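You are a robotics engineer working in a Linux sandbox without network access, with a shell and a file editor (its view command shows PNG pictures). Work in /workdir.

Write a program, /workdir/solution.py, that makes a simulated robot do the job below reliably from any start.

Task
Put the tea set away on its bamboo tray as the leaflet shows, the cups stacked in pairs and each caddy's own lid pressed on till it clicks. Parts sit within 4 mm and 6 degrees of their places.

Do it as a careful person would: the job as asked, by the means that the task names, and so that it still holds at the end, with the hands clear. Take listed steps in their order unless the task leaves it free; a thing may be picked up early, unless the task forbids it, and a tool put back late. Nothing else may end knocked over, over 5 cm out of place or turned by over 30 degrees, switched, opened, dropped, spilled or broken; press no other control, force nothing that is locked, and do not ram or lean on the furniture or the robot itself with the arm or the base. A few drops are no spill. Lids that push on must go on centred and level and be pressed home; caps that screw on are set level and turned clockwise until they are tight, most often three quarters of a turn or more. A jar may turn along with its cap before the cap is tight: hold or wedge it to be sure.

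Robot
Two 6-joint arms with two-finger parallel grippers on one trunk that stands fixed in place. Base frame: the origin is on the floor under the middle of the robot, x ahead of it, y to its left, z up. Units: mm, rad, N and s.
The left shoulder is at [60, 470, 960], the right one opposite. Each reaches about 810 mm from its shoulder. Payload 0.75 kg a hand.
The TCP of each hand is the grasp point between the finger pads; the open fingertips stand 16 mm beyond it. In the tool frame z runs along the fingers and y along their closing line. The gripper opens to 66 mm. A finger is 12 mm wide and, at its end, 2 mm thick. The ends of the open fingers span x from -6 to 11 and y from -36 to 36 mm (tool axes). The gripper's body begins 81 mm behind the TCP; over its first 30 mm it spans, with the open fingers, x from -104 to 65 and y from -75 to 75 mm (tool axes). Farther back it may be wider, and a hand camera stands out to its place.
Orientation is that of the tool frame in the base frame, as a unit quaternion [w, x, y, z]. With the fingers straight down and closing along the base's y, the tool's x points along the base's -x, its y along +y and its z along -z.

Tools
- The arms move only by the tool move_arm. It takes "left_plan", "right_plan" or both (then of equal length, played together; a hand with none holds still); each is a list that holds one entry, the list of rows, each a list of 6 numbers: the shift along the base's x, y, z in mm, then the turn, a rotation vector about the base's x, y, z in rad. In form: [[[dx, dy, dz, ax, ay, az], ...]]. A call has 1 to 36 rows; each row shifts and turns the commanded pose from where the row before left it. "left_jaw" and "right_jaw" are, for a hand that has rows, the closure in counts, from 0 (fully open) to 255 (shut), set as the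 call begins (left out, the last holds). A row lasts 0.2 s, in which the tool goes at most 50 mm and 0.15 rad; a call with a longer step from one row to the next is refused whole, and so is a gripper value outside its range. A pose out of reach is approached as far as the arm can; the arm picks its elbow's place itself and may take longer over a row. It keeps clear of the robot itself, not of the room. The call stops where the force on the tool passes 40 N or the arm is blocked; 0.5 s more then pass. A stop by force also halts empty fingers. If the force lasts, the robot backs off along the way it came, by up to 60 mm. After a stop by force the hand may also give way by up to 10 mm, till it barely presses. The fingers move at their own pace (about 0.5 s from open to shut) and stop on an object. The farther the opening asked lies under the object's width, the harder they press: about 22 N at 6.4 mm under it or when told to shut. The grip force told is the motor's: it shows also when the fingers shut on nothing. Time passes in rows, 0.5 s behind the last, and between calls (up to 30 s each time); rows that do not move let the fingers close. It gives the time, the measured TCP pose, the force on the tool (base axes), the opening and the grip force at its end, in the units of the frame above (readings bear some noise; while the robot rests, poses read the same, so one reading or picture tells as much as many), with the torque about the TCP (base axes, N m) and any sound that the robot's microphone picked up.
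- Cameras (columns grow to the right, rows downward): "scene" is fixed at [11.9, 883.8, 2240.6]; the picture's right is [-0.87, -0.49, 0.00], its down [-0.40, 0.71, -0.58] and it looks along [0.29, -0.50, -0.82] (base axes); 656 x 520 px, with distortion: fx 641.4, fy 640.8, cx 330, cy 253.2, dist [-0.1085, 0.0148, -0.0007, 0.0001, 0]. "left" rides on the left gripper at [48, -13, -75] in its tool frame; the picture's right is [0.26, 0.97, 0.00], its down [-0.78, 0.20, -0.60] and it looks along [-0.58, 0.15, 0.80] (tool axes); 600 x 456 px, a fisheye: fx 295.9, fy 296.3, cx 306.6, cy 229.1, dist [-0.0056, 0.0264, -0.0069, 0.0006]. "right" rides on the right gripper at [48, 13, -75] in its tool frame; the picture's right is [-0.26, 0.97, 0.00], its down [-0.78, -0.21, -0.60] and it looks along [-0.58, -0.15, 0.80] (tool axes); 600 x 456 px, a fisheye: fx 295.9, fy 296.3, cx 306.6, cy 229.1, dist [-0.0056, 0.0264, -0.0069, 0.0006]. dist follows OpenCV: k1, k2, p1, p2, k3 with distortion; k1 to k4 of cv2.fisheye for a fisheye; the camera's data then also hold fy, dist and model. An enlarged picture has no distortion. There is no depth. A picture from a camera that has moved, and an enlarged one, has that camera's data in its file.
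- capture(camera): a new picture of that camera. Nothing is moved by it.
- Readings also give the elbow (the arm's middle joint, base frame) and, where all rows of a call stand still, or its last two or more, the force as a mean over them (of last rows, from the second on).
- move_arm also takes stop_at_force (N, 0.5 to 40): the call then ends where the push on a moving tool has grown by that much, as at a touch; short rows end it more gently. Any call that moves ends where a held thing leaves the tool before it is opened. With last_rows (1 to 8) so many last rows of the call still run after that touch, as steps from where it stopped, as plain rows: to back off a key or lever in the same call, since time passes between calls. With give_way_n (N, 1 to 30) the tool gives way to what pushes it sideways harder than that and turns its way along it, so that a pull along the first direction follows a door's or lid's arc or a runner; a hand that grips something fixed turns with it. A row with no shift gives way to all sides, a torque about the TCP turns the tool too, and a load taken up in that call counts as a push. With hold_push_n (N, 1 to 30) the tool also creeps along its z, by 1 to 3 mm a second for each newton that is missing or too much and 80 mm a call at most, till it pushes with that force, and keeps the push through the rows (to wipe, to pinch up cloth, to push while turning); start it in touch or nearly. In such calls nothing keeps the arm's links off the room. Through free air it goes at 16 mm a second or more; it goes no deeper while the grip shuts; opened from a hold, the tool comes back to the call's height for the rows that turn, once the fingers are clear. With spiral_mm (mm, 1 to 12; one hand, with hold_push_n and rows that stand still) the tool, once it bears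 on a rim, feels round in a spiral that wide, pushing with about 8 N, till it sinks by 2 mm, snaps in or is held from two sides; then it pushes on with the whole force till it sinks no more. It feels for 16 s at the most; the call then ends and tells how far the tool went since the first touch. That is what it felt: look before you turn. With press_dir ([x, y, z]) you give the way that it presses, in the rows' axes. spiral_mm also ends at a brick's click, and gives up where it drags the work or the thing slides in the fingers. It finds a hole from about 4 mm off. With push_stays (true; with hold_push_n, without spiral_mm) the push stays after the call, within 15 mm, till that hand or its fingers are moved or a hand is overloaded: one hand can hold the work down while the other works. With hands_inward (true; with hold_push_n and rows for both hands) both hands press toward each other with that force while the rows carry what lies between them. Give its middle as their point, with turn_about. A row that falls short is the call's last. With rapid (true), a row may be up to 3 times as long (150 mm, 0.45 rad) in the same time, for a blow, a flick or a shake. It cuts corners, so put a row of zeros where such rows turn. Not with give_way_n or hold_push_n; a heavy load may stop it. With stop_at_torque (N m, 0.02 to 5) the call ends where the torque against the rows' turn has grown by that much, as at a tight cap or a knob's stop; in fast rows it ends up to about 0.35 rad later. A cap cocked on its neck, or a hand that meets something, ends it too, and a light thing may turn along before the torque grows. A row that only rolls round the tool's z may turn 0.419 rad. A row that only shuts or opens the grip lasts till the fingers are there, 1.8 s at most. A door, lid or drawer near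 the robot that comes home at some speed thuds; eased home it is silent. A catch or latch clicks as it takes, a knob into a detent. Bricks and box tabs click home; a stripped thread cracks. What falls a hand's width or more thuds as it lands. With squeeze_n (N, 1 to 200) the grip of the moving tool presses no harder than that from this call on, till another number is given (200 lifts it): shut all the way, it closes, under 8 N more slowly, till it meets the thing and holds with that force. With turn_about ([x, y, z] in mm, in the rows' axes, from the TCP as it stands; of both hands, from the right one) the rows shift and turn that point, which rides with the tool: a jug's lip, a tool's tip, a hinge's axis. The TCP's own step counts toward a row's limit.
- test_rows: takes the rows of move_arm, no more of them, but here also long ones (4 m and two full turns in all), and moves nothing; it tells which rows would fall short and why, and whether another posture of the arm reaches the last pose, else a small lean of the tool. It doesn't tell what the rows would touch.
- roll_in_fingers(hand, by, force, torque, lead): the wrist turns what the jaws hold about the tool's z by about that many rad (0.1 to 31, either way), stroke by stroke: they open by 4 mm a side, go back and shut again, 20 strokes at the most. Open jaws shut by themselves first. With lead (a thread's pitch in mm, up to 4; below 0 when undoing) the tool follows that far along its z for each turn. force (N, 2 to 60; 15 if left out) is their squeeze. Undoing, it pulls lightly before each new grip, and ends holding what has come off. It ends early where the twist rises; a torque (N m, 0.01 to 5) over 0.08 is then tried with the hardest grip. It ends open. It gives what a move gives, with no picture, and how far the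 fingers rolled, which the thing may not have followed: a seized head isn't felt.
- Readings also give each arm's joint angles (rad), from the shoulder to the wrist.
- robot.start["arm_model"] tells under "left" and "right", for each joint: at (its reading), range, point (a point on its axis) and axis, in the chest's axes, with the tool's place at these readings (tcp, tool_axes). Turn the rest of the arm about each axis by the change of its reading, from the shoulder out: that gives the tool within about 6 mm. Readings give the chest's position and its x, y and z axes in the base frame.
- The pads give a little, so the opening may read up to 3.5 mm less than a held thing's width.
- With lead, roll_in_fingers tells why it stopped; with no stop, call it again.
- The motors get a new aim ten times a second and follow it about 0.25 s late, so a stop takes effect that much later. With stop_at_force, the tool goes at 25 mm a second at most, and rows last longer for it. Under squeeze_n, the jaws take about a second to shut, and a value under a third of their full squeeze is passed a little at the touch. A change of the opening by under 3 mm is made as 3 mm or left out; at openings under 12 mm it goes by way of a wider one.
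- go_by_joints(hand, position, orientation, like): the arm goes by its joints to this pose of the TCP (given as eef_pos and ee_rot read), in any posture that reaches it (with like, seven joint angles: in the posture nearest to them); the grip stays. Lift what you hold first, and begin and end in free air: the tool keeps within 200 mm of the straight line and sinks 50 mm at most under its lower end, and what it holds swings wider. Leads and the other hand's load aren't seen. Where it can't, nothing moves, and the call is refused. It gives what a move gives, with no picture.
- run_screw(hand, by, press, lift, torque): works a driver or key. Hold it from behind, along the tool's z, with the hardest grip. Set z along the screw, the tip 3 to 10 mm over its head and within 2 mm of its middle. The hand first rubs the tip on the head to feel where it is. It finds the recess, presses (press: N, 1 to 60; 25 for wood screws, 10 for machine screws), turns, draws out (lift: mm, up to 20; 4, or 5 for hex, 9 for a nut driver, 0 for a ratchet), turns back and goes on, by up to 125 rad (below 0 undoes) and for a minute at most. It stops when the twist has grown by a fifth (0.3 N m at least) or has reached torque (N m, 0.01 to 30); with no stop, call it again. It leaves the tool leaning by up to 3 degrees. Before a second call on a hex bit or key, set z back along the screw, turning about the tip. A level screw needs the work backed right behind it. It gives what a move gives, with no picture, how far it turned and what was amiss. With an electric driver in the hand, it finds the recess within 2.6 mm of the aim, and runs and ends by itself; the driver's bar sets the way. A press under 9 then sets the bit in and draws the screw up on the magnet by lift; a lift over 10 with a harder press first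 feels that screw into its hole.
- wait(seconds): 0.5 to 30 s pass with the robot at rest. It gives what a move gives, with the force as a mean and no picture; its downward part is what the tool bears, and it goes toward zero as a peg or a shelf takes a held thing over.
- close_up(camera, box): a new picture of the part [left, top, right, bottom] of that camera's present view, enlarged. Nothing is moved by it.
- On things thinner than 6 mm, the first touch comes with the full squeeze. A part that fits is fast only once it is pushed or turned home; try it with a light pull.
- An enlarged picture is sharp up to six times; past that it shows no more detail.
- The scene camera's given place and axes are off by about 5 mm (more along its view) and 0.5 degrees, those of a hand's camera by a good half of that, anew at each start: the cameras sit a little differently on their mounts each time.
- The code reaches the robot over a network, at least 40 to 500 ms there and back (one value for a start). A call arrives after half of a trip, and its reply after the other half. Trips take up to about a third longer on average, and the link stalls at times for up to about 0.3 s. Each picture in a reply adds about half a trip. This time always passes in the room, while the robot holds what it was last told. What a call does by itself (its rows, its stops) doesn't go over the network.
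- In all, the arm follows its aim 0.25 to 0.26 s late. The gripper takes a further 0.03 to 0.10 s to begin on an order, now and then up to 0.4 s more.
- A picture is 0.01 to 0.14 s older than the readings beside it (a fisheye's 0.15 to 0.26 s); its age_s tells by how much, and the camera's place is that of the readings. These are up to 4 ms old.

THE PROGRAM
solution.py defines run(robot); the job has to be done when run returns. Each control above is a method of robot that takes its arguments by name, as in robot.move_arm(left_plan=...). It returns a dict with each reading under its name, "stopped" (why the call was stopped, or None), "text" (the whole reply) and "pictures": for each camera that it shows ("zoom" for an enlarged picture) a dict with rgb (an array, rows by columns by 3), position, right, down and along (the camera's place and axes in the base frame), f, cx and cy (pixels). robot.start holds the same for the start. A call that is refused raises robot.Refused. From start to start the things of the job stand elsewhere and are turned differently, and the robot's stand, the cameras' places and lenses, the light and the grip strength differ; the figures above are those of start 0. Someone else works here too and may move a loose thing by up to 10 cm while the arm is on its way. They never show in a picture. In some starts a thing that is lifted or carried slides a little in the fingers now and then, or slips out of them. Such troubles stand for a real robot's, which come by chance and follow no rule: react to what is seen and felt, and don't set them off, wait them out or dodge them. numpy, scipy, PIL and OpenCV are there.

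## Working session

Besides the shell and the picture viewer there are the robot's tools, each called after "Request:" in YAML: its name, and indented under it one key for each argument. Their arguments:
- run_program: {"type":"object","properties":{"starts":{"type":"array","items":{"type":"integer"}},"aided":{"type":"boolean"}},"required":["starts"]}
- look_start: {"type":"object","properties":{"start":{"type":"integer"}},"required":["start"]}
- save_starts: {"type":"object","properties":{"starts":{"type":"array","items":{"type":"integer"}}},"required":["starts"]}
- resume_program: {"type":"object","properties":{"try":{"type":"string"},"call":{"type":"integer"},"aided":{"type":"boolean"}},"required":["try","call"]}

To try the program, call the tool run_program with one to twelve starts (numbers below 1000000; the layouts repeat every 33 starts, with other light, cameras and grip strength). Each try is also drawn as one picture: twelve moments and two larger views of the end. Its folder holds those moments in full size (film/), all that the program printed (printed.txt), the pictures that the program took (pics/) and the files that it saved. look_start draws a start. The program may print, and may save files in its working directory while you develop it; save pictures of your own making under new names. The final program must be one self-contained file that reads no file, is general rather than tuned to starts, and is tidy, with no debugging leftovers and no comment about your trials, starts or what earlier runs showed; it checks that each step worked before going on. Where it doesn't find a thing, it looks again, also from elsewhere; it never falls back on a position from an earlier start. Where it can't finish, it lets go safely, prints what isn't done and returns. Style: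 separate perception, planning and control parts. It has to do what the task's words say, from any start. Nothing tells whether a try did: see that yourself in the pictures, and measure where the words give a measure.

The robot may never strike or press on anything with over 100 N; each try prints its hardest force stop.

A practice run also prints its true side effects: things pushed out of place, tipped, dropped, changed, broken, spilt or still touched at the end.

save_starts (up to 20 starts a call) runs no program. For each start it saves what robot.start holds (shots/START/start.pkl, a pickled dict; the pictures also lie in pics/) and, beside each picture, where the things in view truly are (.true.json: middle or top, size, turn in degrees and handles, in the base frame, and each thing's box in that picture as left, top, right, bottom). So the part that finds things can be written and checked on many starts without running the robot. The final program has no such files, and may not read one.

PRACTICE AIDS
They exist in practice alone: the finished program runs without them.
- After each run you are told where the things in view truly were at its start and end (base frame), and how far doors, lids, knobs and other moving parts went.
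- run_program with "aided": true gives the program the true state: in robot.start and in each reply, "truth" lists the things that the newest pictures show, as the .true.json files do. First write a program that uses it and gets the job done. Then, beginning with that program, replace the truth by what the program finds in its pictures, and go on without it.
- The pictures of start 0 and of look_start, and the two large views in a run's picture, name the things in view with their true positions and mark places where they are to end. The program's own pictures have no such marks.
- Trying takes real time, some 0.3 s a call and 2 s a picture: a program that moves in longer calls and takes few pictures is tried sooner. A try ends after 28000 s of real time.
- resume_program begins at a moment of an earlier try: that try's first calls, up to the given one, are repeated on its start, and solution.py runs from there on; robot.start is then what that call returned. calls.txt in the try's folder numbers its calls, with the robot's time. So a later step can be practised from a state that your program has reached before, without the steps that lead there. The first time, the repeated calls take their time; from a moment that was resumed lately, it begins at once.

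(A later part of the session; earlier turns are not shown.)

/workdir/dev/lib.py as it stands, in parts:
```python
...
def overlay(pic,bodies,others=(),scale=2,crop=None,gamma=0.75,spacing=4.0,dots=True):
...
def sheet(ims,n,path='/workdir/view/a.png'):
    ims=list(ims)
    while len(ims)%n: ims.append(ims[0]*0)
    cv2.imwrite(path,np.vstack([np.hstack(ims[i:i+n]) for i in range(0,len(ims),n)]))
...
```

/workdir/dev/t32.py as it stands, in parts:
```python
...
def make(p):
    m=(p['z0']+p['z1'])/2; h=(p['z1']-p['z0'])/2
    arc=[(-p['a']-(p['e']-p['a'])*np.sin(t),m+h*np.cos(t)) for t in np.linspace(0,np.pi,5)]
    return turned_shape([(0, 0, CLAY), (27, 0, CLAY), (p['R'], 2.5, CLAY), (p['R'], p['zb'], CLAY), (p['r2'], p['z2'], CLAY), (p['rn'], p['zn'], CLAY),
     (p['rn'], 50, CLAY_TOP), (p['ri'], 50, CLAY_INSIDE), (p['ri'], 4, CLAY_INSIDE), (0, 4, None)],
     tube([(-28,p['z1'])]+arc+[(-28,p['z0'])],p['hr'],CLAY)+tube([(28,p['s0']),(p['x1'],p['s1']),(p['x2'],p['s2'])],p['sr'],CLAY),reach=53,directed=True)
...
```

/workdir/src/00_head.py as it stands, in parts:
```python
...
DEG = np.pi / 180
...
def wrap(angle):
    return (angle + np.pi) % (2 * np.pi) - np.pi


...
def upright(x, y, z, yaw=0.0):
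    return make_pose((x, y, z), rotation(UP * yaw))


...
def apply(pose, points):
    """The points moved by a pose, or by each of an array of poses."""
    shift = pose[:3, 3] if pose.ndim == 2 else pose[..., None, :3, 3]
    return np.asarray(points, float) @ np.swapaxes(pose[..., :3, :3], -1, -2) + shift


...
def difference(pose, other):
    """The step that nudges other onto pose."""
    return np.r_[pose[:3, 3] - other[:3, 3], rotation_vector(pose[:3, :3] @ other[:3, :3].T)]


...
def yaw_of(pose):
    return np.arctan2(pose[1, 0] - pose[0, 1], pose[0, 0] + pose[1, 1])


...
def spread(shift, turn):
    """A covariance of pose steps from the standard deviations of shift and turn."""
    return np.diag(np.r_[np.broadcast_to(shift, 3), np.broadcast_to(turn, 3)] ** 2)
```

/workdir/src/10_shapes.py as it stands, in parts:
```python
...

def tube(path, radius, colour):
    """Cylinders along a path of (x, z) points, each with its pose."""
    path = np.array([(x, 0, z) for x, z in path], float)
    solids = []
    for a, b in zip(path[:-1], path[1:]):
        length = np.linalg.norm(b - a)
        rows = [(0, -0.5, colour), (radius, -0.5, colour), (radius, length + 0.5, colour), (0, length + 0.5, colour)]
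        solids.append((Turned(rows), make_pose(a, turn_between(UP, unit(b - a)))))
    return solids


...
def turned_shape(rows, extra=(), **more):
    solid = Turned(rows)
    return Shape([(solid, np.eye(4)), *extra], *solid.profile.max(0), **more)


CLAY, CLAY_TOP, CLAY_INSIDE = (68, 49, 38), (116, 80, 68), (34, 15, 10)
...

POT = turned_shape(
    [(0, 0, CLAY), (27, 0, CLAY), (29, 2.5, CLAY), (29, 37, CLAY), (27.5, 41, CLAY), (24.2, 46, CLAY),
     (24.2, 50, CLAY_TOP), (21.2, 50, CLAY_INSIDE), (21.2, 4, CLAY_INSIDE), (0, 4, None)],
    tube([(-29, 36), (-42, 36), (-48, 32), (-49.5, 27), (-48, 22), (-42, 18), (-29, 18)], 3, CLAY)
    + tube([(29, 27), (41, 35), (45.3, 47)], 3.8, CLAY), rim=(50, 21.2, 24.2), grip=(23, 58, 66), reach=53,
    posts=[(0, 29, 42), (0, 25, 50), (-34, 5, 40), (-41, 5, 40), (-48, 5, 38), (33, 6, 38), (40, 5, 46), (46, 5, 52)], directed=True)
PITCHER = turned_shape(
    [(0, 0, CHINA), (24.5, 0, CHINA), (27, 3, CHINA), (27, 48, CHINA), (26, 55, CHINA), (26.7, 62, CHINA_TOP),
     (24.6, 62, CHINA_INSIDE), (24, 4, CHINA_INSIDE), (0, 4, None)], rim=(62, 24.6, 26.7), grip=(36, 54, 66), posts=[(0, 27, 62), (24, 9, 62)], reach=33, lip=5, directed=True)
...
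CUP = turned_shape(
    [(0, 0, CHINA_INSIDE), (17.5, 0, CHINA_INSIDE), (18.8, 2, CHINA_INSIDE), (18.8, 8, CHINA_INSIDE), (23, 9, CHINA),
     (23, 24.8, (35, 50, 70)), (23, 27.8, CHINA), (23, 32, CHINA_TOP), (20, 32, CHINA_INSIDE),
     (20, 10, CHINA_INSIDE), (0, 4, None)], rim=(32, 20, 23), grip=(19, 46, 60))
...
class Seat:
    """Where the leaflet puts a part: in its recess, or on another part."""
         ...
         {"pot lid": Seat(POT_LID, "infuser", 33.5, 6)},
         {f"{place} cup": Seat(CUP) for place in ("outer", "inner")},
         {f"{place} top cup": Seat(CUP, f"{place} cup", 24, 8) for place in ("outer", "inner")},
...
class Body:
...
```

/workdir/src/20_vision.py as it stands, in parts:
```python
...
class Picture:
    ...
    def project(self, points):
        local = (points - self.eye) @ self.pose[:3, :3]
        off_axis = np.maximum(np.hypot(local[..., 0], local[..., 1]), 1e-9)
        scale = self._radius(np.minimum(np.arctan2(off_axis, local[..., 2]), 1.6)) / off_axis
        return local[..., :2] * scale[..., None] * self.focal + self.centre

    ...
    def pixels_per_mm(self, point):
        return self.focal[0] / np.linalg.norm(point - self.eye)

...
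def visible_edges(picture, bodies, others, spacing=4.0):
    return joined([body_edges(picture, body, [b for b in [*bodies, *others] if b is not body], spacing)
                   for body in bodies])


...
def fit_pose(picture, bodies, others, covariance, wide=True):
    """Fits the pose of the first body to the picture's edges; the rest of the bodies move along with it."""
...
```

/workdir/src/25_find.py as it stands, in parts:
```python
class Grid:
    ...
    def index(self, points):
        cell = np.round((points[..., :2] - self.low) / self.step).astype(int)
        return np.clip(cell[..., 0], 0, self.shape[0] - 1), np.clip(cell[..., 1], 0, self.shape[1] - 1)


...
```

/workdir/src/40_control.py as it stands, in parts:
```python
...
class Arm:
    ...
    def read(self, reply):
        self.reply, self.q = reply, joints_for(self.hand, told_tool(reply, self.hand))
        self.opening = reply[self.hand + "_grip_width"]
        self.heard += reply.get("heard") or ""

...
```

```bash
cd /workdir && cat src/50_task.py; cat dev/h.py dev/lib.py
```

```text
class GivenUp(Exception):
    """The job cannot go on."""


class Mishap(Exception):
    """Something is not where or how it should be."""


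def note(*values):
    pass


MOST_MISHAPS = 14
PRESS_FORCES = (6, 10, 14, 18, 22, 26, 30, 34)


class Job:
    def __init__(self, robot):
        self.robot = robot
        self.arms = {hand: Arm(robot, hand) for hand in HANDS}
        self.models = {hand: arm.model for hand, arm in self.arms.items()}
        self.calibration = Calibration(self.models)
        self.random = np.random.default_rng(0)
        self.world = None

    # Getting about

    def travel(self, arm, end, **options):
        """Moves the hand, and the part that it holds, over everything to a pose."""
        balls = np.vstack([hand_balls(arm.hand, WIDEST), *([part_balls(arm.load)] if arm.load else [])])
        obstacles = self.world.obstacles() if self.world else Obstacles([])
        arm.move(plan_route(arm.model, arm.tool, end, balls, obstacles), 35 if arm.load else 45, **options)

    def park(self, arm):
        if np.linalg.norm(arm.parked_pose()[:3, 3] - arm.tool[:3, 3]) > 40:
            self.travel(arm, arm.parked_pose(), opening=WIDEST)

    def take(self, hand):
        """The arm of this hand, with the other one out of its way."""
        self.park(self.arms[HANDS[hand == "left"]])
        return self.arms[hand]

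    # Taking stock

    def sight_tray(self, picture):
        """Adds the picture to the calibration if it shows the tray well."""
        calibration, hand = self.calibration, picture.model.hand
        if hand in [sighting[0] for sighting in calibration.sightings]:
            doubt = 2 * calibration.doubt(hand, picture.q) + spread(2, 0.6 * DEG)
            fit = fit_pose(picture, [Body(TRAY, calibration.tray)], [], doubt)
        else:
            fit = find_tray(picture, spread((10, 10, 25), 4 * DEG))
        if fit.support > 0.72 and fit.count > 200:
            calibration.add(picture, fit)
            picture.place()
            return True
        return False

    def calibrate(self, hand):
        """Looks over one side of the table and calibrates that arm on the tray. Returns the pictures."""
        arm, pictures, sightings = self.take(hand), [], 0
        for tool in lookouts(hand):
            arm.move([tool], 45)
            pictures.append(arm.look())
            sightings += self.sight_tray(pictures[-1])
        if not sightings:
            raise GivenUp("the tray was not found")
        for _ in range(7):
            tool = telling_view(self.calibration, pictures[-1], self.random)
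            if tool is not None:
                arm.move([tool], 45)
                pictures.append(arm.look())
                self.sight_tray(pictures[-1])
        return pictures

    def look_around(self):
        pictures = []
        for hand in sorted(HANDS, key=lambda hand: -self.arms[hand].tool[0, 3]):
            arm = self.take(hand)
            for number, tool in enumerate(lookouts(hand, self.random)):
                if number:
                    arm.move([tool], 45)
                else:
                    self.travel(arm, tool, opening=WIDEST)
                pictures.append(arm.look())
        return pictures

    def take_stock(self):
        """Finds the tray, the loose parts and the clutter, and looks again from elsewhere while parts are missing."""
        if self.world is None:
            pictures = [picture for hand in HANDS[::-1] for picture in self.calibrate(hand)]
            for picture in pictures:
                picture.place()
            self.world = World(self.calibration.tray)
        else:
            pictures = self.look_around()
        world = self.world
        wanted = [name for name in PARTS if name not in world.seated]
        for again in (True, True, False):
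            world.loose = find_parts(pictures, wanted, world.on_tray())
            world.clutter = Clutter(pictures, world.bodies())
            note("stock", pictures, world.bodies(), [name for name in wanted if name not in world.loose])
            if len(world.loose) == len(wanted) or not again:
                break
            pictures += self.look_around()

    # Looking closely

    def locate(self, arm, body, doubt):
        """The loose part as a new picture shows it."""
        picture, others = arm.look(), self.world.bodies(body.name)
        covariance = spread((doubt, doubt, 1.5), (0.01, 0.01, 3 * DEG * body.shape.directed))
        if body.shape.directed and doubt > 3:
            body = find_turn([picture], body.at(fit_pose(picture, [body], others, covariance).pose), others)
        fit = fit_pose(picture, [body], others, covariance)
        found = body.at(fit.pose if tilt_of(body.pose) > 2 * DEG else upright(*fit.pose[:3, 3], yaw_of(fit.pose)))
        strange = strange_area(picture, found.position, 70, [found, *others], self.world.clutter)
        note("locate", picture, [body.at(fit.pose)], others, fit, difference(found.pose, body.pose), strange)
        if fit.support < 0.4:
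            raise Mishap(f"the {body.name} is not where it was")
        return found

    def check_load(self, arm, picture, doubt):
        """Measures how the held part sits in the fingers."""
        name, load = arm.load.name, arm.load.at(picture.tool @ arm.load.pose)
        if abs(arm.opening - load.shape.grip[1] + 1.5) > 4:
            raise Mishap(f"the {name} is not in the fingers")
        turned = np.kron(np.eye(2), picture.tool[:3, :3])
        covariance = turned @ spread(np.array([1, 0.6, 1]) * doubt, np.array([0.01, 0.025, 0.01]) * doubt) @ turned.T
        fit = fit_pose(picture, [load], self.world.bodies(), covariance)
        note("in hand", picture, [load.at(fit.pose)], self.world.bodies(), fit, difference(fit.pose, load.pose))
        if fit.support < 0.25:
            raise Mishap(f"the {name} has shifted in the fingers")
        arm.load = load.at(inverse(picture.tool) @ fit.pose)

    def check_tray(self, arm, picture):
        """The tray's pose as this picture has it."""
        world = self.world
        others = [*world.loose.values(), *([arm.load.at(picture.tool @ arm.load.pose)] if arm.load else [])]
        doubt = 2 * self.calibration.doubt(arm.hand, picture.q) + spread((1.5, 1.5, 0.3), (0.001, 0.001, 0.01))
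        fit = fit_pose(picture, world.on_tray(), others, doubt)
        note("tray", picture, world.on_tray(fit.pose), others, fit, difference(fit.pose, world.tray))
        if fit.support < 0.3:
            raise Mishap("the tray is not where it was")
        world.tray = upright(*fit.pose[:2, 3], TABLE_Z, yaw_of(fit.pose))
        return fit.pose

    def check_base(self, arm, picture, tray, name):
        """Measures where the mouth of a seated part is; it has some play in its seat."""
        world, mouth = self.world, UP * PARTS[name].height
        others = [body for body in world.on_tray(tray) if body.name != name] + [arm.load.at(picture.tool @ arm.load.pose)]
        fit = fit_pose(picture, [Body(PARTS[name], tray @ world.seated[name], name)], others,
                       spread((1, 1, 0.2), (0.003, 0.003, 1e-4)))
        shift = (apply(inverse(tray) @ fit.pose, mouth) - apply(world.seated[name], mouth)) * [1, 1, 0]
        note("base", picture, [Body(PARTS[name], fit.pose, name)], others, fit, shift.round(1))
        if fit.support > 0.35 and fit.count > 40:
            world.seated[name] = make_pose(shift) @ world.seated[name]

    def check_seat(self, arm, name):
        """Whether a new picture shows the part in its seat. Its place is noted either way."""
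        world, picture = self.world, arm.look()
        tray, expected = self.check_tray(arm, picture), world.seated[name]
        others = [body for body in world.on_tray(tray) if body.name != name]
        doubt = spread((1.5, 1.5, 3), (0.03, 0.03, 0.05 * PARTS[name].directed))
        fit = fit_pose(picture, [Body(PARTS[name], tray @ expected, name)], others, doubt)
        found, miss = inverse(tray) @ fit.pose, difference(inverse(tray) @ fit.pose, expected)
        note("seated", picture, [Body(PARTS[name], fit.pose, name)], others, fit, miss)
        if fit.support < 0.35:
            del world.seated[name]
            raise Mishap(f"the {name} is not in its seat")
        if miss[2] > 3 + SEATS[name].pressed or tilt_of(found) > 4.5 * DEG or np.hypot(*miss[:2]) > 3.5:
            del world.seated[name]
            world.loose[name] = Body(PARTS[name], fit.pose, name)
            return False
        world.seated[name] = upright(*found[:2, 3], expected[2, 3], yaw_of(found))
        return True

    # Handling

    def pick(self, name, transfer):
        """Grasps a part and lifts it, unless it stands otherwise than the transfer was planned for."""
        arm, planned = self.take(transfer.hand), self.world.loose[name]
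        shape = planned.shape

        def grasp(body, height):
            return lifted(grasp_pose(body, transfer.pick_heading, transfer.lean), height)

        over = shape.height - shape.grip[0] + 8
        self.travel(arm, grasp(planned, over + 35), opening=shape.grip[2])
        self.world.loose[name] = body = self.locate(arm, planned, 5)
        change = difference(body.pose, planned.pose)
        if np.hypot(*change[:2]) > 8 or abs(change[5]) > 8 * DEG:
            return False
        arm.move([grasp(body, over)], 15)
        arm.settle(grasp(body, over), aside=1.2, height=3)
        body = self.locate(arm, body, 2)
        arm.move([grasp(body, 2)], 8)
        arm.settle(grasp(body, 0), aside=1.0, height=1.0)
        note("grasp", arm, difference(arm.tool, grasp(body, 0)))
        arm.load = body.at(inverse(arm.tool) @ body.pose)
        arm.load.pose[1, 3] = 0
        arm.set_opening(0)
        note("closed", arm.opening, arm.reply[arm.hand + "_grasp_force"])
        del self.world.loose[name]
        arm.rise(25)
        self.check_load(arm, arm.look(), 2)
        return True

    def lower(self, arm, goal, allowed):
        """Lowers the held part to the goal, bearing down lightly if it stays short. Returns by how much it does."""
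        def short():
            return difference(arm.tool @ arm.load.pose, goal)[2]

        arm.move([lifted(goal @ inverse(arm.load.pose), -0.5)], 5, free=False)
        note("lowered", arm, difference(arm.tool @ arm.load.pose, goal))
        for force in (2, 4, 6):
            if short() > allowed:
                arm.bear_down(force, apply(arm.tool, arm.load.position), arm.q)
                note("borne", arm, force, difference(arm.tool @ arm.load.pose, goal))
        arm.relax()
        return short()

    def let_go(self, arm):
        shape, arm.load = arm.load.shape, None
        arm.set_opening(shape.grip[1] + RELEASE)
        arm.rise(shape.height - shape.grip[0] + 25)

    def put_down(self, arm, goal):
        """Sets the held part on the table."""
        self.travel(arm, lifted(goal @ inverse(arm.load.pose), 20))
        self.check_load(arm, arm.look(), 2)
        self.lower(arm, lifted(goal, -0.5), 2.5)
        pose = arm.tool @ arm.load.pose
        body = arm.load.at(upright(*pose[:2, 3], TABLE_Z, yaw_of(pose)))
        self.let_go(arm)
        self.world.loose[body.name] = self.locate(arm, body, 2)

    def enter(self, arm, turn):
        """Brings the held part into the mouth of its seat; where it meets the rim, lifts it and aims anew."""
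        seat = SEATS[arm.load.name]
        for attempt in range(9):
            picture = arm.look()
            self.check_load(arm, picture, 1 if attempt else 2)
            tray = self.check_tray(arm, picture)
            if seat.base:
                self.check_base(arm, picture, tray, seat.base)
            goal = tray @ self.world.seat(arm.load.name) @ turn
            aside = 1.0 * (attempt > 3) * np.array([np.cos(2.4 * attempt), np.sin(2.4 * attempt), 0])
            mouth = make_pose(aside + seat.depth * UP) @ goal
            gap = 3 if attempt else 12
            arm.move([lifted(mouth @ inverse(arm.load.pose), gap + 1)], 6)
            arm.settle(lifted(mouth, gap), arm.load.pose, 0.5 if attempt else 1.0, 1.5 if attempt else 2.5)
            note("hover", arm, difference(arm.tool @ arm.load.pose, lifted(mouth, gap)))
            if attempt:
                arm.move([lifted(mouth @ inverse(arm.load.pose), -6)], 3, free=False)
                miss = difference(arm.tool @ arm.load.pose, mouth)
                note("entered", arm, miss)
                if miss[2] < -2.5:
                    return goal
                arm.move([lifted(mouth @ inverse(arm.load.pose), 14)], 5, free=False)
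        raise Mishap(f"the {arm.load.name} does not go into its seat")

    def put_in(self, arm, goal):
        """Sets the held part in its seat and checks that it sits there."""
        name, seat = arm.load.name, SEATS[arm.load.name]
        turn = upright(0, 0, 0, yaw_of(goal) - yaw_of(self.world.tray @ self.world.seat(name)))
        self.travel(arm, lifted(goal @ inverse(arm.load.pose), seat.depth + 22))
        arm.heard = ""
        self.lower(arm, self.enter(arm, turn), 2.5 + seat.pressed)
        self.let_go(arm)
        self.world.seated[name] = self.world.seat(name) @ turn
        if "snap" in arm.heard:
            self.world.clicked.add(name)
        self.check_seat(arm, name)

    def press(self, name):
        """Presses on the middle of a lid with the shut fingertips, harder and harder, till it clicks."""
        world = self.world
        hand, tool = pressing_pose(self.models, apply(world.tray @ world.seated[name], UP * PARTS[name].height))
        if hand is None:
            raise GivenUp(f"no hand can press the {name}")
        arm, tip = self.take(hand), make_pose(FINGERTIP)
        self.travel(arm, lifted(tool, 30), opening=50)
        if not self.check_seat(arm, name):
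            return
        top = apply(self.check_tray(arm, arm.look()) @ world.seated[name], UP * PARTS[name].height)
        touch = make_pose(top, tool[:3, :3])
        arm.move([lifted(touch @ inverse(tip), 9)], 5, opening=0)
        arm.settle(lifted(touch, 8), tip, 1.0)
        arm.move([lifted(touch @ inverse(tip), -2)], 3, free=False)
        rest, point, arm.heard = arm.q, apply(arm.tool, FINGERTIP), ""
        for force in PRESS_FORCES:
            arm.bear_down(force, point, rest)
            gone = apply(arm.tool, FINGERTIP) - top
            note("press", arm, force, gone.round(1), arm.reply[hand + "_wrist_force"])
            if "snap" in arm.heard or np.hypot(*gone[:2]) > 8:
                break
        arm.relax()
        arm.rise(35)
        arm.set_opening(50)
        if self.check_seat(arm, name) and "snap" in arm.heard:
            world.clicked.add(name)

    # The job

    def choose_part(self, name):
        """Gives this name to the easiest of the loose parts of its shape."""
        loose, goal = self.world.loose, self.world.tray @ self.world.seat(name)
        alike = [other for other in loose if PARTS[other] is PARTS[name]]
        if not alike:
            raise GivenUp(f"the {name} was not found")
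        if alike != [name]:
            best = min(alike, key=lambda other: plan_transfer(
                self.models, loose[other], goal, self.world.bodies(other), self.world.clutter).cost)
            chosen = loose.pop(best)
            if name in loose:
                loose[best] = Body(chosen.shape, loose[name].pose, best)
            loose[name] = Body(chosen.shape, chosen.pose, name)

    def bring(self, name):
        """Takes the part to its seat, or to a spot from where it can get there."""
        world = self.world
        transfer = plan_transfer(self.models, world.loose[name], world.tray @ world.seat(name), world.bodies(name),
                                 world.clutter)
        note("plan", name, transfer)
        if transfer.hand is None:
            raise GivenUp(f"no hand can bring the {name} to its place")
        if self.pick(name, transfer):
            place = self.put_down if transfer.goal[2, 3] < TABLE_Z + 5 else self.put_in
            place(self.arms[transfer.hand], transfer.goal)

    def put_away(self, name):
        world = self.world
        if name not in world.seated:
            self.choose_part(name)
        for _ in range(10):
            if name not in world.seated:
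                self.bring(name)
            elif world.undone([name]):
                self.press(name)
            else:
                return
        raise GivenUp(f"the {name} could not be seated")

    def free_hands(self):
        """After a mishap: sets down what is still held, opens the fingers and raises the hands."""
        for arm in self.arms.values():
            arm.relax()
            if arm.load and arm.opening > 5:
                raise GivenUp("holding")
            arm.load = None
            if arm.tool[2, 3] < TABLE_Z + 150:
                arm.rise(50)

    def work(self):
        for mishaps in range(MOST_MISHAPS):
            try:
                if mishaps:
                    self.free_hands()
                self.take_stock()
                for step in STEPS:
                    for name in step_order(self.models, self.world, self.world.undone(step)):
                        self.put_away(name)
                break
            except (Mishap, Stopped) as trouble:
                print(f"Taking stock again: {trouble}")
                note("mishap", str(trouble))
        for arm in self.arms.values():
            self.park(arm)


def run(robot):
    Job(robot).work()


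# ---- development harness
import pickle, time, traceback
LOG, TXT, RAW = [], [], {}
_run = run
def _f(v):
    if isinstance(v, Fit): return 'sup %.2f n %d' % (v.support, v.count)
    if isinstance(v, Transfer): return '%s lean %d cost %.1f goal %s' % (v.hand, v.lean / DEG, v.cost, None if v.goal is None else v.goal[:3, 3].round())
    if isinstance(v, np.ndarray) and v.shape == (6,): return '[%.1f %.1f %.1f | %.1f %.1f %.1f]' % (*v[:3], *(v[3:] / DEG))
    if isinstance(v, float): return '%.1f' % v
    if isinstance(v, (Picture, Arm)) or isinstance(v, list) and (not v or isinstance(v[0], (Body, Picture))): return ''
    return str(v)
def _p(v):
    if isinstance(v, Picture): return ('pic', v.number, v.model.hand, v.q, v.opening, v.model.values)
    if isinstance(v, Body): return ('body', v.name, v.pose, next((n for n in PARTS if PARTS[n] is v.shape), 'tray'))
    if isinstance(v, Arm): return ('arm', v.hand, v.q, v.command, v.slack)
    if isinstance(v, (Fit, Transfer)): return dict(v.__dict__)
    if isinstance(v, list): return [_p(x) for x in v]
    return v
def note(tag, *values):
    LOG.append((tag, CALLS[0], [_p(v) for v in values]))
    TXT.append('%d #%d %s %s' % (len(LOG) - 1, CALLS[0], tag, ' '.join(filter(None, map(_f, values)))))
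CALLS = [0]; MOVES = []
_look, _send = Arm.look, Arm.send
def look(self):
    p = _look(self); p.number = len(RAW) - 1; return p
def send(self, commands, opening=None, **o):
    q0, c0 = self.q, self.command
    try: _send(self, commands, opening, **o)
    finally: MOVES.append((CALLS[0], self.hand, q0, c0, np.array(commands), self.q, self.slack, opening, o, self.opening, self.reply[self.hand + '_wrist_force']))
Arm.look, Arm.send = look, send
class Spy:
    def __init__(s, robot): s.robot, s.start, s.Refused = robot, robot.start, robot.Refused
    def __getattr__(s, name):
        def call(**k):
            r = getattr(s.robot, name)(**k); CALLS[0] += 1
            if name == 'capture':
                d = dict(r['pictures'][k['camera']]); d['rgb'] = cv2.imencode('.jpg', d['rgb'], [1, 97])[1]; d['truth'] = r.get('truth'); RAW[len(RAW)] = d
            extra = {a: b for a, b in r.items() if not a.startswith(('left', 'right', 'chest', 'time', 'text', 'pictures', 'truth', 'taken')) and b}
            extra = {a: b for a, b in extra.items() if not a.startswith(('stops so', 'stopped in'))}
            if extra: note('reply', str(extra), r.get('time'))
            return r
        return call
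def run(robot):
    t = time.process_time()
    try: _run(Spy(robot))
    except Exception: TXT.append(traceback.format_exc()); print(TXT[-1][-200:])
    finally:
        mounts = {h: inverse(told_tool(robot.start, h)) @ told_camera(robot.start['pictures'][h]) for h in HANDS}
        pickle.dump(dict(log=LOG, raw=RAW, moves=MOVES, mounts=mounts), open('log.pkl', 'wb'))
        open('notes.txt', 'w').write('\n'.join(TXT) + '\n')
        print('calls', CALLS[0], 'pics', len(RAW), 'cpu %.0f' % (time.process_time() - t))
import glob,pickle,json,sys,time
for _f in sorted(glob.glob('/workdir/src/*.py')):
    exec(compile(open(_f).read(),_f,'exec'),globals())
np.set_printoptions(precision=2,suppress=True,linewidth=170)
SH={'bamboo tea tray':TRAY,'small clay pot':POT,'steel infuser':INFUSER,'clay pot lid':POT_LID,'small pitcher':PITCHER,'tasting cup':CUP,'green caddy':CADDY['green'],'red caddy':CADDY['red'],'green caddy lid':CADDY_LID['green'],'red caddy lid':CADDY_LID['red']}
def truth(s):
    out={}
    for c in ['scene','left','right']:
        for t in json.load(open(f'/workdir/shots/{s%33}/pics/000_{c}.true.json'))['things']:
            out[(t['name'],tuple(t['centre']))]=t
    return list(out.values())
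def tbodies(T):
    out=[]
    for t in T:
        if t['name'] in SH:
            p=upright(*t['centre'][:2],t['foot_top_z'][0],t['yaw']*DEG)
            out.append(Body(SH[t['name']],p,t['name']))
    return out
def overlay(pic,bodies,others=(),scale=2,crop=None,gamma=0.75,spacing=4.0,dots=True):
    im=np.clip((np.maximum(pic.rgb[:,:,::-1],0)/255.)**gamma*280,0,255).astype('uint8')
    im=cv2.resize(im,None,fx=scale,fy=scale,interpolation=cv2.INTER_CUBIC)
    e=visible_edges(pic,bodies,others,spacing) if bodies else []
    if len(e):
        px,n=e.in_picture(pic)
        m,c=nearest_edges(pic,e,px,n,2)
        for p,mm,cc in zip(px,m,c) if dots else ():
            q=np.round((p+0.5)*scale-0.5).astype(int); k=2 if scale>1 else 1
            im[max(q[1],0):q[1]+k,max(q[0],0):q[0]+k]=(0,255,255) if abs(mm)<1.1 and cc>0.5 else (255,0,255)
    if crop:
        a=px if len(e) else np.array([[0,0],[600,456]]); c=(a.min(0)+a.max(0))/2*scale; w=max((a.max(0)-a.min(0)).max()*scale*1.2,50)
        M=np.array([[crop/w,0,crop/2-c[0]*crop/w],[0,crop/w,crop/2-c[1]*crop/w]])
        im=cv2.warpAffine(im,M,(crop,crop),flags=cv2.INTER_LINEAR)
    return im
def told_mount(r,h,p=None):
    p=p or r['pictures'][h]
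    return inverse(tool_pose(r,h))@make_pose(p['position'],Rotation.from_matrix(np.c_[p['right'],p['down'],p['along']]).as_matrix())
def sheet(ims,n,path='/workdir/view/a.png'):
    ims=list(ims)
    while len(ims)%n: ims.append(ims[0]*0)
    cv2.imwrite(path,np.vstack([np.hstack(ims[i:i+n]) for i in range(0,len(ims),n)]))
def loadpic(f):
    d=json.load(open(f[:-4]+'.json')); d['rgb']=cv2.imread(f)[:,:,::-1].copy(); return d
def put(im,t,y=14): cv2.putText(im,t,(3,y),0,0.45,(0,0,0),3);cv2.putText(im,t,(3,y),0,0.45,(255,255,255),1); return im
def tool_pose(r,h):
    q=r[h+'_ee_rot']; return make_pose(r[h+'_eef_pos'],Rotation.from_quat([*q[1:],q[0]]).as_matrix())
def TB(T):
    B=tbodies(T)
    for b in B:
        if b.shape is PITCHER: b.pose=b.pose@upright(0,0,0,np.pi)
        if b.shape is POT: b.pose=b.pose@make_pose((-1.0,0,0))
    return B
def load_survey(f):
    S=pickle.load(open(f,'rb')); M={}
    for h,(m,v) in S['models'].items(): M[h]=ArmModel(h,m); M[h].set(v)
    P=[Picture(d,M[h],q,o) for h,q,o,d in S['pics']]
    B=TB(S['truth']); G=S['tray']@inverse([b for b in B if b.shape is TRAY][0].pose)
    S['gauge']=G
    return S,M,P,[b.at(G@b.pose) for b in B]
class Log:
    def __init__(s,d):
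        d=glob.glob('/workdir/runs/'+d+'/log.pkl')[0]; s.__dict__.update(pickle.load(open(d,'rb'))); s.dir=d[:-8]
    def get(s,v):
        if isinstance(v,tuple) and v and v[0]=='pic':
            d=dict(s.raw[v[1]]); d['rgb']=cv2.imdecode(d['rgb'],1); m=ArmModel(v[2],s.mounts[v[2]]); m.set(v[5]); p=Picture(d,m,v[3],v[4]); p.truth=d['truth']; p.number=v[1]; return p
        if isinstance(v,tuple) and v and v[0]=='body': return Body(PARTS.get(v[3],TRAY),v[2],v[1])
        if isinstance(v,list): return [s.get(x) for x in v]
        return v
    def __getitem__(s,i): return s.get(s.log[i][2])
    def tags(s,*t): return [i for i,e in enumerate(s.log) if e[0] in t]
    def show(s,idx,n=4,crop=320,**k):
        ims=[]
        for i in idx:
            v=s[i]; ims.append(put(overlay(v[0],v[1],v[2],crop=crop,**k),'%d %s %.2f'%(i,s.log[i][0],v[3]['support'])))
        sheet(ims,n)
```

```bash
cd /workdir && cat dev/t32.py dev/t33.py dev/shape.py; ls runs | tail -30
```

```text
exec(open('/workdir/dev/shape.py').read())
from scipy.optimize import least_squares
items=[]; final={0:-94+91,1:6,3:6,4:0,6:6,7:5,9:1}
for s in (0,1,3,4,6,7,8,9):
    L=Log('017_start%d'%s); T=TB(truth(s)); tray=L[L.tags('stock')[0]][1][0].pose
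    g=yaw_of(tray)-yaw_of([b for b in T if b.shape is TRAY][0].pose); yaw=yaw_of([b for b in T if b.shape is POT][0].pose)+g
    i1=L.tags('seated')[0]; c0=L.tags('closed')[0]
    for i in L.tags('locate'):
        if i<c0 and L.log[i][2][3]['support']>0.4 and not (s==0 and i>3):
            v=L[i]; print(s,'locate yaw err %.1f'%(wrap(yaw_of(v[1][0].pose)-yaw)/DEG)); v[1][0].pose=upright(*v[1][0].position,yaw); items.append(('fixed','pot',v))
    if s in final:
        v=L[i1]; v[1][0].pose=upright(*v[1][0].position,yaw_of(L[i1-1][1][0].pose)+final[s]*DEG); items.append(('fixed','pot',v))
    items.append(('in hand','pot',L[[j for j in L.tags('in hand') if j<i1][0]]))
def make(p):
    m=(p['z0']+p['z1'])/2; h=(p['z1']-p['z0'])/2
    arc=[(-p['a']-(p['e']-p['a'])*np.sin(t),m+h*np.cos(t)) for t in np.linspace(0,np.pi,5)]
    return turned_shape([(0, 0, CLAY), (27, 0, CLAY), (p['R'], 2.5, CLAY), (p['R'], p['zb'], CLAY), (p['r2'], p['z2'], CLAY), (p['rn'], p['zn'], CLAY),
     (p['rn'], 50, CLAY_TOP), (p['ri'], 50, CLAY_INSIDE), (p['ri'], 4, CLAY_INSIDE), (0, 4, None)],
     tube([(-28,p['z1'])]+arc+[(-28,p['z0'])],p['hr'],CLAY)+tube([(28,p['s0']),(p['x1'],p['s1']),(p['x2'],p['s2'])],p['sr'],CLAY),reach=53,directed=True)
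def refit(item,shape,wide=False):
    t,n,v=item
    cov=spread((1.0,1.0,0.6),(0.004,0.004,0.006)) if t=='fixed' else spread(1.0,(0.015,0.015,0.04))
    return fit_pose(v[0],[Body(shape,v[1][0].pose)],v[2],cov,wide=False)
p=dict(z0=18,z1=36,a=38,e=46.5,hr=3,s0=27,x1=41,s1=35,x2=45,s2=47,sr=3.8,R=29,zb=35,r2=27.5,z2=41,rn=24.2,zn=46,ri=21.2)
p=optimise(items,make,p,dict(e=.7,a=1,z0=.7,z1=.7,hr=.25,x2=.7,s2=.7,x1=1,s1=1,sr=.25,R=.2,zb=1.5,r2=.4,rn=.2,zn=1,ri=.2),3)
S=make(p); show(items[1::3][:8],S)
for it in items:
    if it[0]=='fixed': v=it[2]; f=fit_pose(v[0],[Body(S,v[1][0].pose)],v[2],spread((1.5,1.5,1),(.01,.01,.06))); print('%.1f'%(difference(f.pose,v[1][0].pose)[5]/DEG),end=' ')
src=open('/workdir/dev/t32.py').read()
exec(src[:src.index("p=dict(z0")].replace("print(s,'locate yaw err %.1f'%(wrap(yaw_of(v[1][0].pose)-yaw)/DEG));",""))
from scipy.optimize import minimize
p={'z0': 18.7, 'z1': 36, 'a': 38, 'e': 47.9, 'hr': 3, 's0': 27, 'x1': 41, 's1': 35, 'x2': 45, 's2': 46.3, 'sr': 4.05, 'R': 29.1, 'zb': 35, 'r2': 27.1, 'z2': 41, 'rn': 24.4, 'zn': 45, 'ri': 21.2}
S=make(p); body=Shape(S.solids[:1],29,50,directed=True)
views=[]
for it in items:
    if it[0]=='fixed':
        f=refit(it,body); pic=it[2][0]; c=cv2.GaussianBlur(pic.rgb,(0,0),0.8); red=(c[...,0]-c[...,1])/(c[...,0]+c[...,1]+20)-0.6*(c[...,1]-c[...,2])/(c[...,1]+c[...,2]+20)
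        views.append((pic,f.pose,np.float32(red)))
def outline(path,r,pic,pose):
    P=apply(pose,np.c_[path[:,0],0*path[:,0],path[:,1]]); t=unit(np.gradient(P,axis=0)); n=unit(np.cross(t,P-pic.eye))
    return np.vstack([P+r[:,None]*n,P-r[:,None]*n]),np.vstack([n,-n])
def hpath(x):
    z0,z1,a,e,r=x; t=np.linspace(0,np.pi,15); m=(z0+z1)/2;h=(z1-z0)/2
    return np.vstack([np.c_[np.linspace(-31,-a,5,endpoint=False),[z1]*5],np.c_[-a-(e-a)*np.sin(t),m+h*np.cos(t)],np.c_[np.linspace(-a,-31,6)[1:],[z0]*5]]),np.full(25,r)
def spath(x):
    x1,s1,x2,s2,r0,r1=x; t=np.linspace(0,1,12)[:,None]
    return np.array([x1,s1])*(1-t)+np.array([x2,s2])*t, r0+(r1-r0)*t[:,0]
def cost(x,fn,d):
    path,r=fn(x); tot=[]
    for pic,pose,red in views:
        P,n=outline(path,r,pic,pose)
        free=trace([Body(body,pose),*pic.fingers],pic.eye,unit(P+d*n-pic.eye))[1]<0
        a=sample(red,pic.project(P-d*n)); b=sample(red,pic.project(P+d*n)); tot.append((np.tanh((a-b)/0.15)*free).mean())
    return -np.mean(tot)
x=np.array([19,37,38,47,3.])
for d in (1.2,0.6): r=minimize(cost,x,(hpath,d),method='Nelder-Mead',options=dict(initial_simplex=np.vstack([x,x+np.diag([1.5,1.5,2,-1.5,.4])]),xatol=.05,fatol=1e-4)); x=r.x; print(x,r.fun)
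y=np.array([45,46.3,4.,4.])
fn=lambda y:(np.array([y[0],36.])*(1-np.linspace(0,1,12)[:,None])+np.array([y[1],46.])*np.linspace(0,1,12)[:,None],np.linspace(y[2],y[3],12))
y=np.array([41.3,45,4,4.])
for d in (1.2,0.6): r=minimize(cost,y,(fn,d),method='Nelder-Mead',options=dict(initial_simplex=np.vstack([y,y+np.diag([1.5,1.5,.5,.5])]),xatol=.05,fatol=1e-4)); y=r.x; print(y,r.fun)
ims=[]
for pic,pose,red in views[::3][:8]:
    c=pic.project(apply(pose,(-40,0,28))); k=380/(42*pic.pixels_per_mm(pose[:3,3]+28*UP))
    M=np.array([[k,0,190-k*c[0]],[0,k,190-k*c[1]]]); im=cv2.warpAffine(np.clip(pic.rgb[...,::-1]*1.5,0,255).astype('uint8'),M,(380,380),flags=cv2.INTER_CUBIC)
    for q in pic.project(outline(*hpath(x),pic,pose)[0]): cv2.circle(im,tuple(np.int32((M@[*q,1]).round())),1,(0,255,255),-1)
    ims.append(im)
sheet(ims,4)
exec(open('/workdir/dev/lib.py').read())
def collect(names,runs,tags=('locate','in hand','seated'),every=1):
    items=[]
    for r in runs:
        for d in sorted(glob.glob('/workdir/runs/'+r)):
            l=Log(d.split('/')[-1])
            for i in l.tags(*tags):
                if any(n in l.log[i][2][1][0][3] for n in names) and l.log[i][2][3]['support']>0.3: items.append((l.log[i][0],l.log[i][2][1][0][3],l,i))
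    return [(t,n,l[i]) for t,n,l,i in items[::every]]
def refit(item,shape,wide=False):
    t,n,v=item; d=shape.directed
    cov=spread((1.5,1.5,0.6),(0.004,0.004,0.04*d)) if t=='locate' else spread(1.2,(0.02,0.02,0.04*d))
    return fit_pose(v[0],[Body(shape,v[1][0].pose)],v[2],cov,wide=wide)
def optimise(items,make,p,st,rounds=3):
    def score(p):
        S=make(p); return np.mean([refit(it,S[it[1]] if isinstance(S,dict) else S,True).support for it in items])
    b=score(p); print('start',round(b,3))
    for it in range(rounds):
        b0=b
        for k in st:
            for d in (1,-1):
                while True:
                    q=dict(p); q[k]=round(q[k]+d*st[k],2); c=score(q)
                    if c>b+1.5e-3: p,b=q,c
                    else: break
        print(p,round(b,3))
        if b==b0: break
    return p
def show(items,S,n=4,crop=380):
    ims=[]
    for it in items:
        s=S[it[1]] if isinstance(S,dict) else S; f=refit(it,s,True)
        ims.append(put(overlay(it[2][0],[Body(s,f.pose)],it[2][2],crop=crop,scale=3),'%s %.2f %s'%(it[0],f.support,difference(f.pose,it[2][1][0].pose)[:3].round(1))))
    sheet(ims,n)
def rings(items,S):
    """per ring of the profile: count, mean clear, median miss (mm, + = along normal pointing away from the axis' image)"""
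    acc={}
    for it in items:
        s=S[it[1]] if isinstance(S,dict) else S; f=refit(it,s,True); pic=it[2][0]
        e=visible_edges(pic,[Body(s,f.pose)],it[2][2]); px,nm=e.in_picture(pic); m,c=nearest_edges(pic,e,px,nm,3)
        own=apply(inverse(f.pose),e.points); r=np.hypot(*own[:,:2].T)
        out=(own*[1,1,0]/np.maximum(r,1e-6)[:,None])@f.pose[:3,:3].T; g=np.einsum('ni,nij,nj->n',nm,pic.gradient(e.points),out)
        near=(out@(pic.eye-f.pose[:3,3]))>0
        for k in range(len(e)):
            key=(float(round(r[k],1)),float(round(own[k,2],1)),'near' if near[k] else 'far') if abs(e.tangents[k]@f.pose[:3,2])<0.1 else (0,0,'side')
            acc.setdefault(key,[]).append((c[k]*(abs(m[k])<1.1),m[k]*np.sign(g[k])/pic.pixels_per_mm(e.points[k]) if c[k]>0.5 else np.nan))
    for k,v in sorted(acc.items()):
        v=np.array(v)
        if len(v)>4*len(items): print('  ',k,'n %d sup %.2f miss %.2f'%(len(v)/len(items),v[:,0].mean(),np.nanmedian(v[:,1]) if np.isfinite(v[:,1]).any() else np.nan))
008_start1
009_start1
010_start13
010_start26
011_start2
011_start21
011_start24
011_start28
011_start30
011_start5
012_start2
012_start28
013_start2
014_start2
015_start2
015_start21
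015_start28
015_start5
016_start2
016_start21
016_start28
016_start5
017_start0
017_start1
017_start3
017_start4
017_start6
017_start7
017_start8
017_start9
```

```bash
cd /workdir && python - <<'E'
s=open('src/10_shapes.py').read()
a=s.index("POT = turned_shape("); b=s.index("PITCHER = turned_shape(")
s=s[:a]+'''POT = turned_shape(
    [(0, 0, CLAY), (27, 0, CLAY), (29.1, 2.5, CLAY), (29.1, 35, CLAY), (27.1, 41, CLAY), (24.4, 45, CLAY),
     (24.4, 50, CLAY_TOP), (21.2, 50, CLAY_INSIDE), (21.2, 4, CLAY_INSIDE), (0, 4, None)],
    tube([(-26, 41.3), (-42.3, 41.3), (-46.8, 38.7), (-48.7, 32.5), (-46.8, 26.3), (-42.3, 23.7), (-28, 23.7)], 2.9, CLAY)
    + tube([(28, 27), (41.8, 36), (46.6, 46)], 3.7, CLAY),
    rim=(50, 21.2, 24.4), grip=(23, 58, 66), reach=53, directed=True,
    posts=[(0, 29, 42), (0, 25, 50), (-34, 5, 45), (-41, 5, 45), (-48, 5, 43), (33, 6, 38), (40, 5, 46), (46, 5, 52)])
'''+s[b:]
s=s.replace('''{f"{place} cup": Seat(CUP) for place''','''{f"{place} cup": Seat(CUP, depth=8) for place''')
open('src/10_shapes.py','w').write(s)
E
cat > dev/t34.py <<'E'
src=open('/workdir/dev/t32.py').read()
exec(src[:src.index("def make(p)")].replace("print(s,'locate yaw err %.1f'%(wrap(yaw_of(v[1][0].pose)-yaw)/DEG));",""))
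out=[]
for it in items:
    if it[0]=='fixed':
        v=it[2]; e=[]
        for d in (-5,0,5):
            b=Body(POT,v[1][0].pose@upright(0,0,0,d*DEG))
            f=fit_pose(v[0],[b],v[2],spread((1.5,1.5,1),(.01,.01,.06))); e.append(difference(f.pose,v[1][0].pose)[5]/DEG)
        print(np.round(e,1),'%.2f'%f.support)
ims=[]
for it in [i for i in items if i[0]=='in hand']:
    v=it[2]; f=fit_pose(v[0],[Body(POT,v[1][0].pose)],v[2],spread(1.5,(.03,.03,.06))); ims.append(put(overlay(v[0],[Body(POT,f.pose)],v[2],crop=380,scale=3),'%.2f %s'%(f.support,(difference(f.pose,v[1][0].pose)[3:]/DEG).round(1))))
sheet(ims,4)
E
python dev/t34.py
```

```text
[0.  0.1 0.2] 0.75
[0.5 0.5 0.6] 0.65
[-0.1 -0.   0. ] 0.80
[0.  0.1 0.1] 0.80
[-0.6 -0.5 -0.5] 0.66
[-0.8 -0.8 -0.7] 0.76
[-0.3 -0.2 -0.2] 0.70
[-0.5 -0.4 -0.3] 0.71
[0.2 0.2 0.3] 0.81
[-3.7 -0.7  6.1] 0.70
[0.3 0.4 5.3] 0.71
[0.6 0.6 0.7] 0.74
[0.9 0.9 1. ] 0.73
[-1.1 -1.  -0.9] 0.72
[-0.4 -0.3 -0.3] 0.71
[-0. -0.  0.] 0.66
[-1.7 -1.6 -1.6] 0.69
[-0.9  4.4  6.2] 0.57
[-0.5 -0.4 -0.2] 0.57
[-0.6 -0.5 -0.4] 0.78
[-0.5 -0.4 -0.3] 0.79
[-0.3 -0.3 -0.3] 0.75
[-0.5 -0.4 -0.4] 0.80
```

View /workdir/view/a.png

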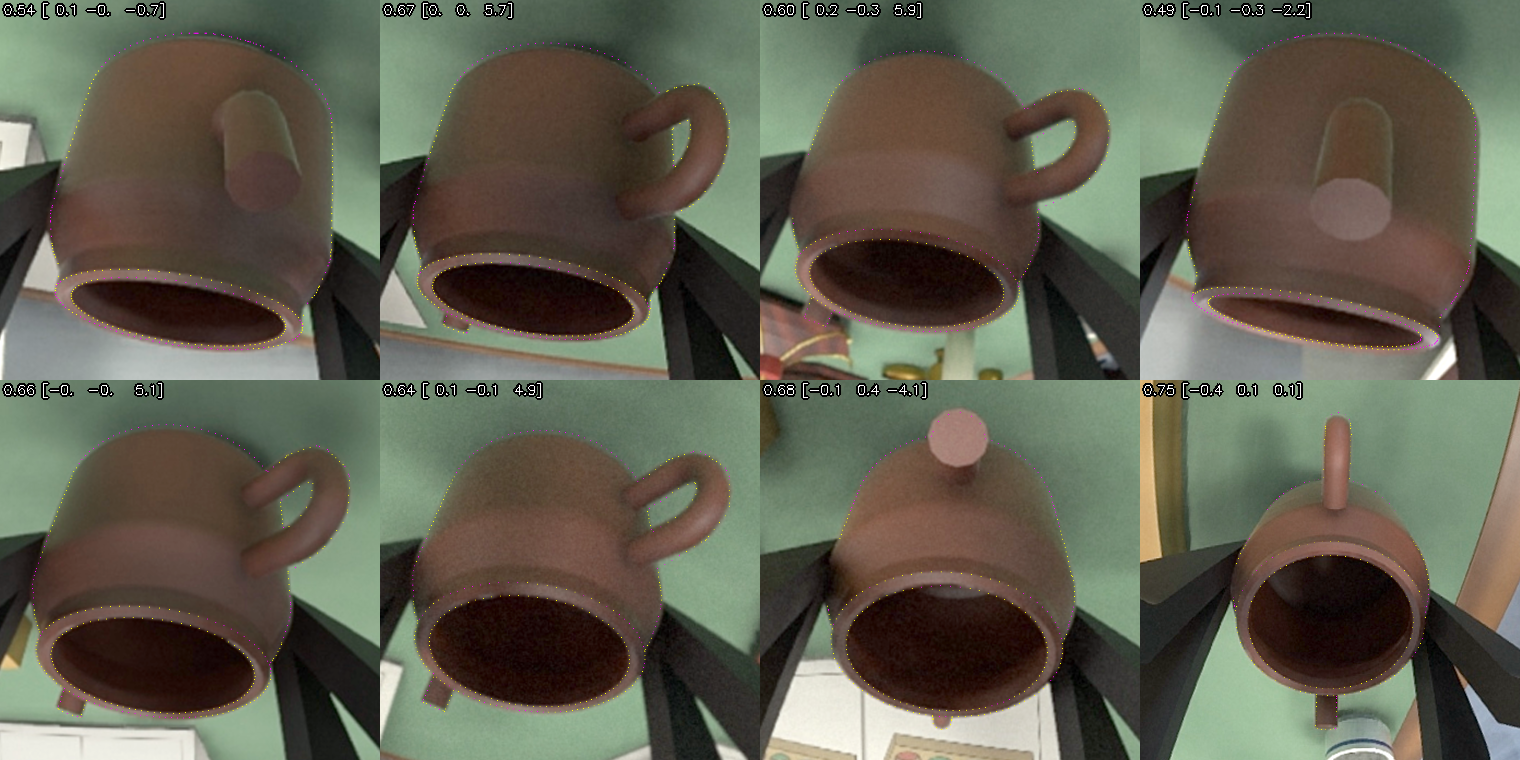

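```bash
cd /workdir && python - <<'E'
s=open('src/10_shapes.py').read()
s=s.replace('''def tube(path, radius, colour):
    """Cylinders along a path of (x, z) points, each with its pose."""''','''def tube(path, radius, colour, end):
    """Cylinders along a path of (x, z) points, each with its pose; the face at the path's end has its own colour."""''')
s=s.replace('''        length = np.linalg.norm(b - a)
        rows = [(0, -0.5, colour), (radius, -0.5, colour), (radius, length + 0.5, colour), (0, length + 0.5, colour)]
''','''        length, cap = np.linalg.norm(b - a) + 0.5, end if (b == path[-1]).all() else colour
        rows = [(0, -0.5, colour), (radius, -0.5, colour), (radius, length, cap), (0, length, None)]
''')
s=s.replace("(-28, 23.7)], 2.9, CLAY)","(-28, 23.7)], 2.9, CLAY, CLAY)").replace("(46.6, 46)], 3.7, CLAY)","(46.6, 46)], 3.7, CLAY, CLAY_TOP)")
open('src/10_shapes.py','w').write(s)
E
cat > dev/t35.py <<'E'
src=open('/workdir/dev/t32.py').read()
exec(src[:src.index("def make(p)")].replace("print(s,'locate yaw err %.1f'%(wrap(yaw_of(v[1][0].pose)-yaw)/DEG));",""))
# in-hand pictures: refit with handle first, then look at the spout
ims=[]
sel=[i for i in items if i[0]=='in hand']+[i for i in items if i[0]=='fixed'][::2][:8]
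for it in sel:
    v=it[2]; f=fit_pose(v[0],[Body(POT,v[1][0].pose)],v[2],spread(1.5,(.03,.03,.06)) if it[0]=='in hand' else spread(1,.005)); pic=v[0]
    c=pic.project(apply(f.pose,(42,0,40))); k=300/(40*pic.pixels_per_mm(apply(f.pose,(42,0,40))))
    M=np.array([[k,0,150-k*c[0]],[0,k,150-k*c[1]]]); im=cv2.warpAffine(np.clip(pic.rgb[...,::-1]*1.4,0,255).astype('uint8'),M,(300,300),flags=cv2.INTER_CUBIC)
    e=visible_edges(pic,[Body(POT,f.pose)],v[2],2)
    for q in pic.project(e.points): cv2.circle(im,tuple(np.int32((M@[*q,1]).round())),1,(0,255,255),-1)
    ims.append(put(im,'%s %.2f %s'%(it[0],f.support,(difference(f.pose,v[1][0].pose)[3:]/DEG).round(1))))
sheet(ims,4)
E
python dev/t35.py
```

```text
(no output)
```

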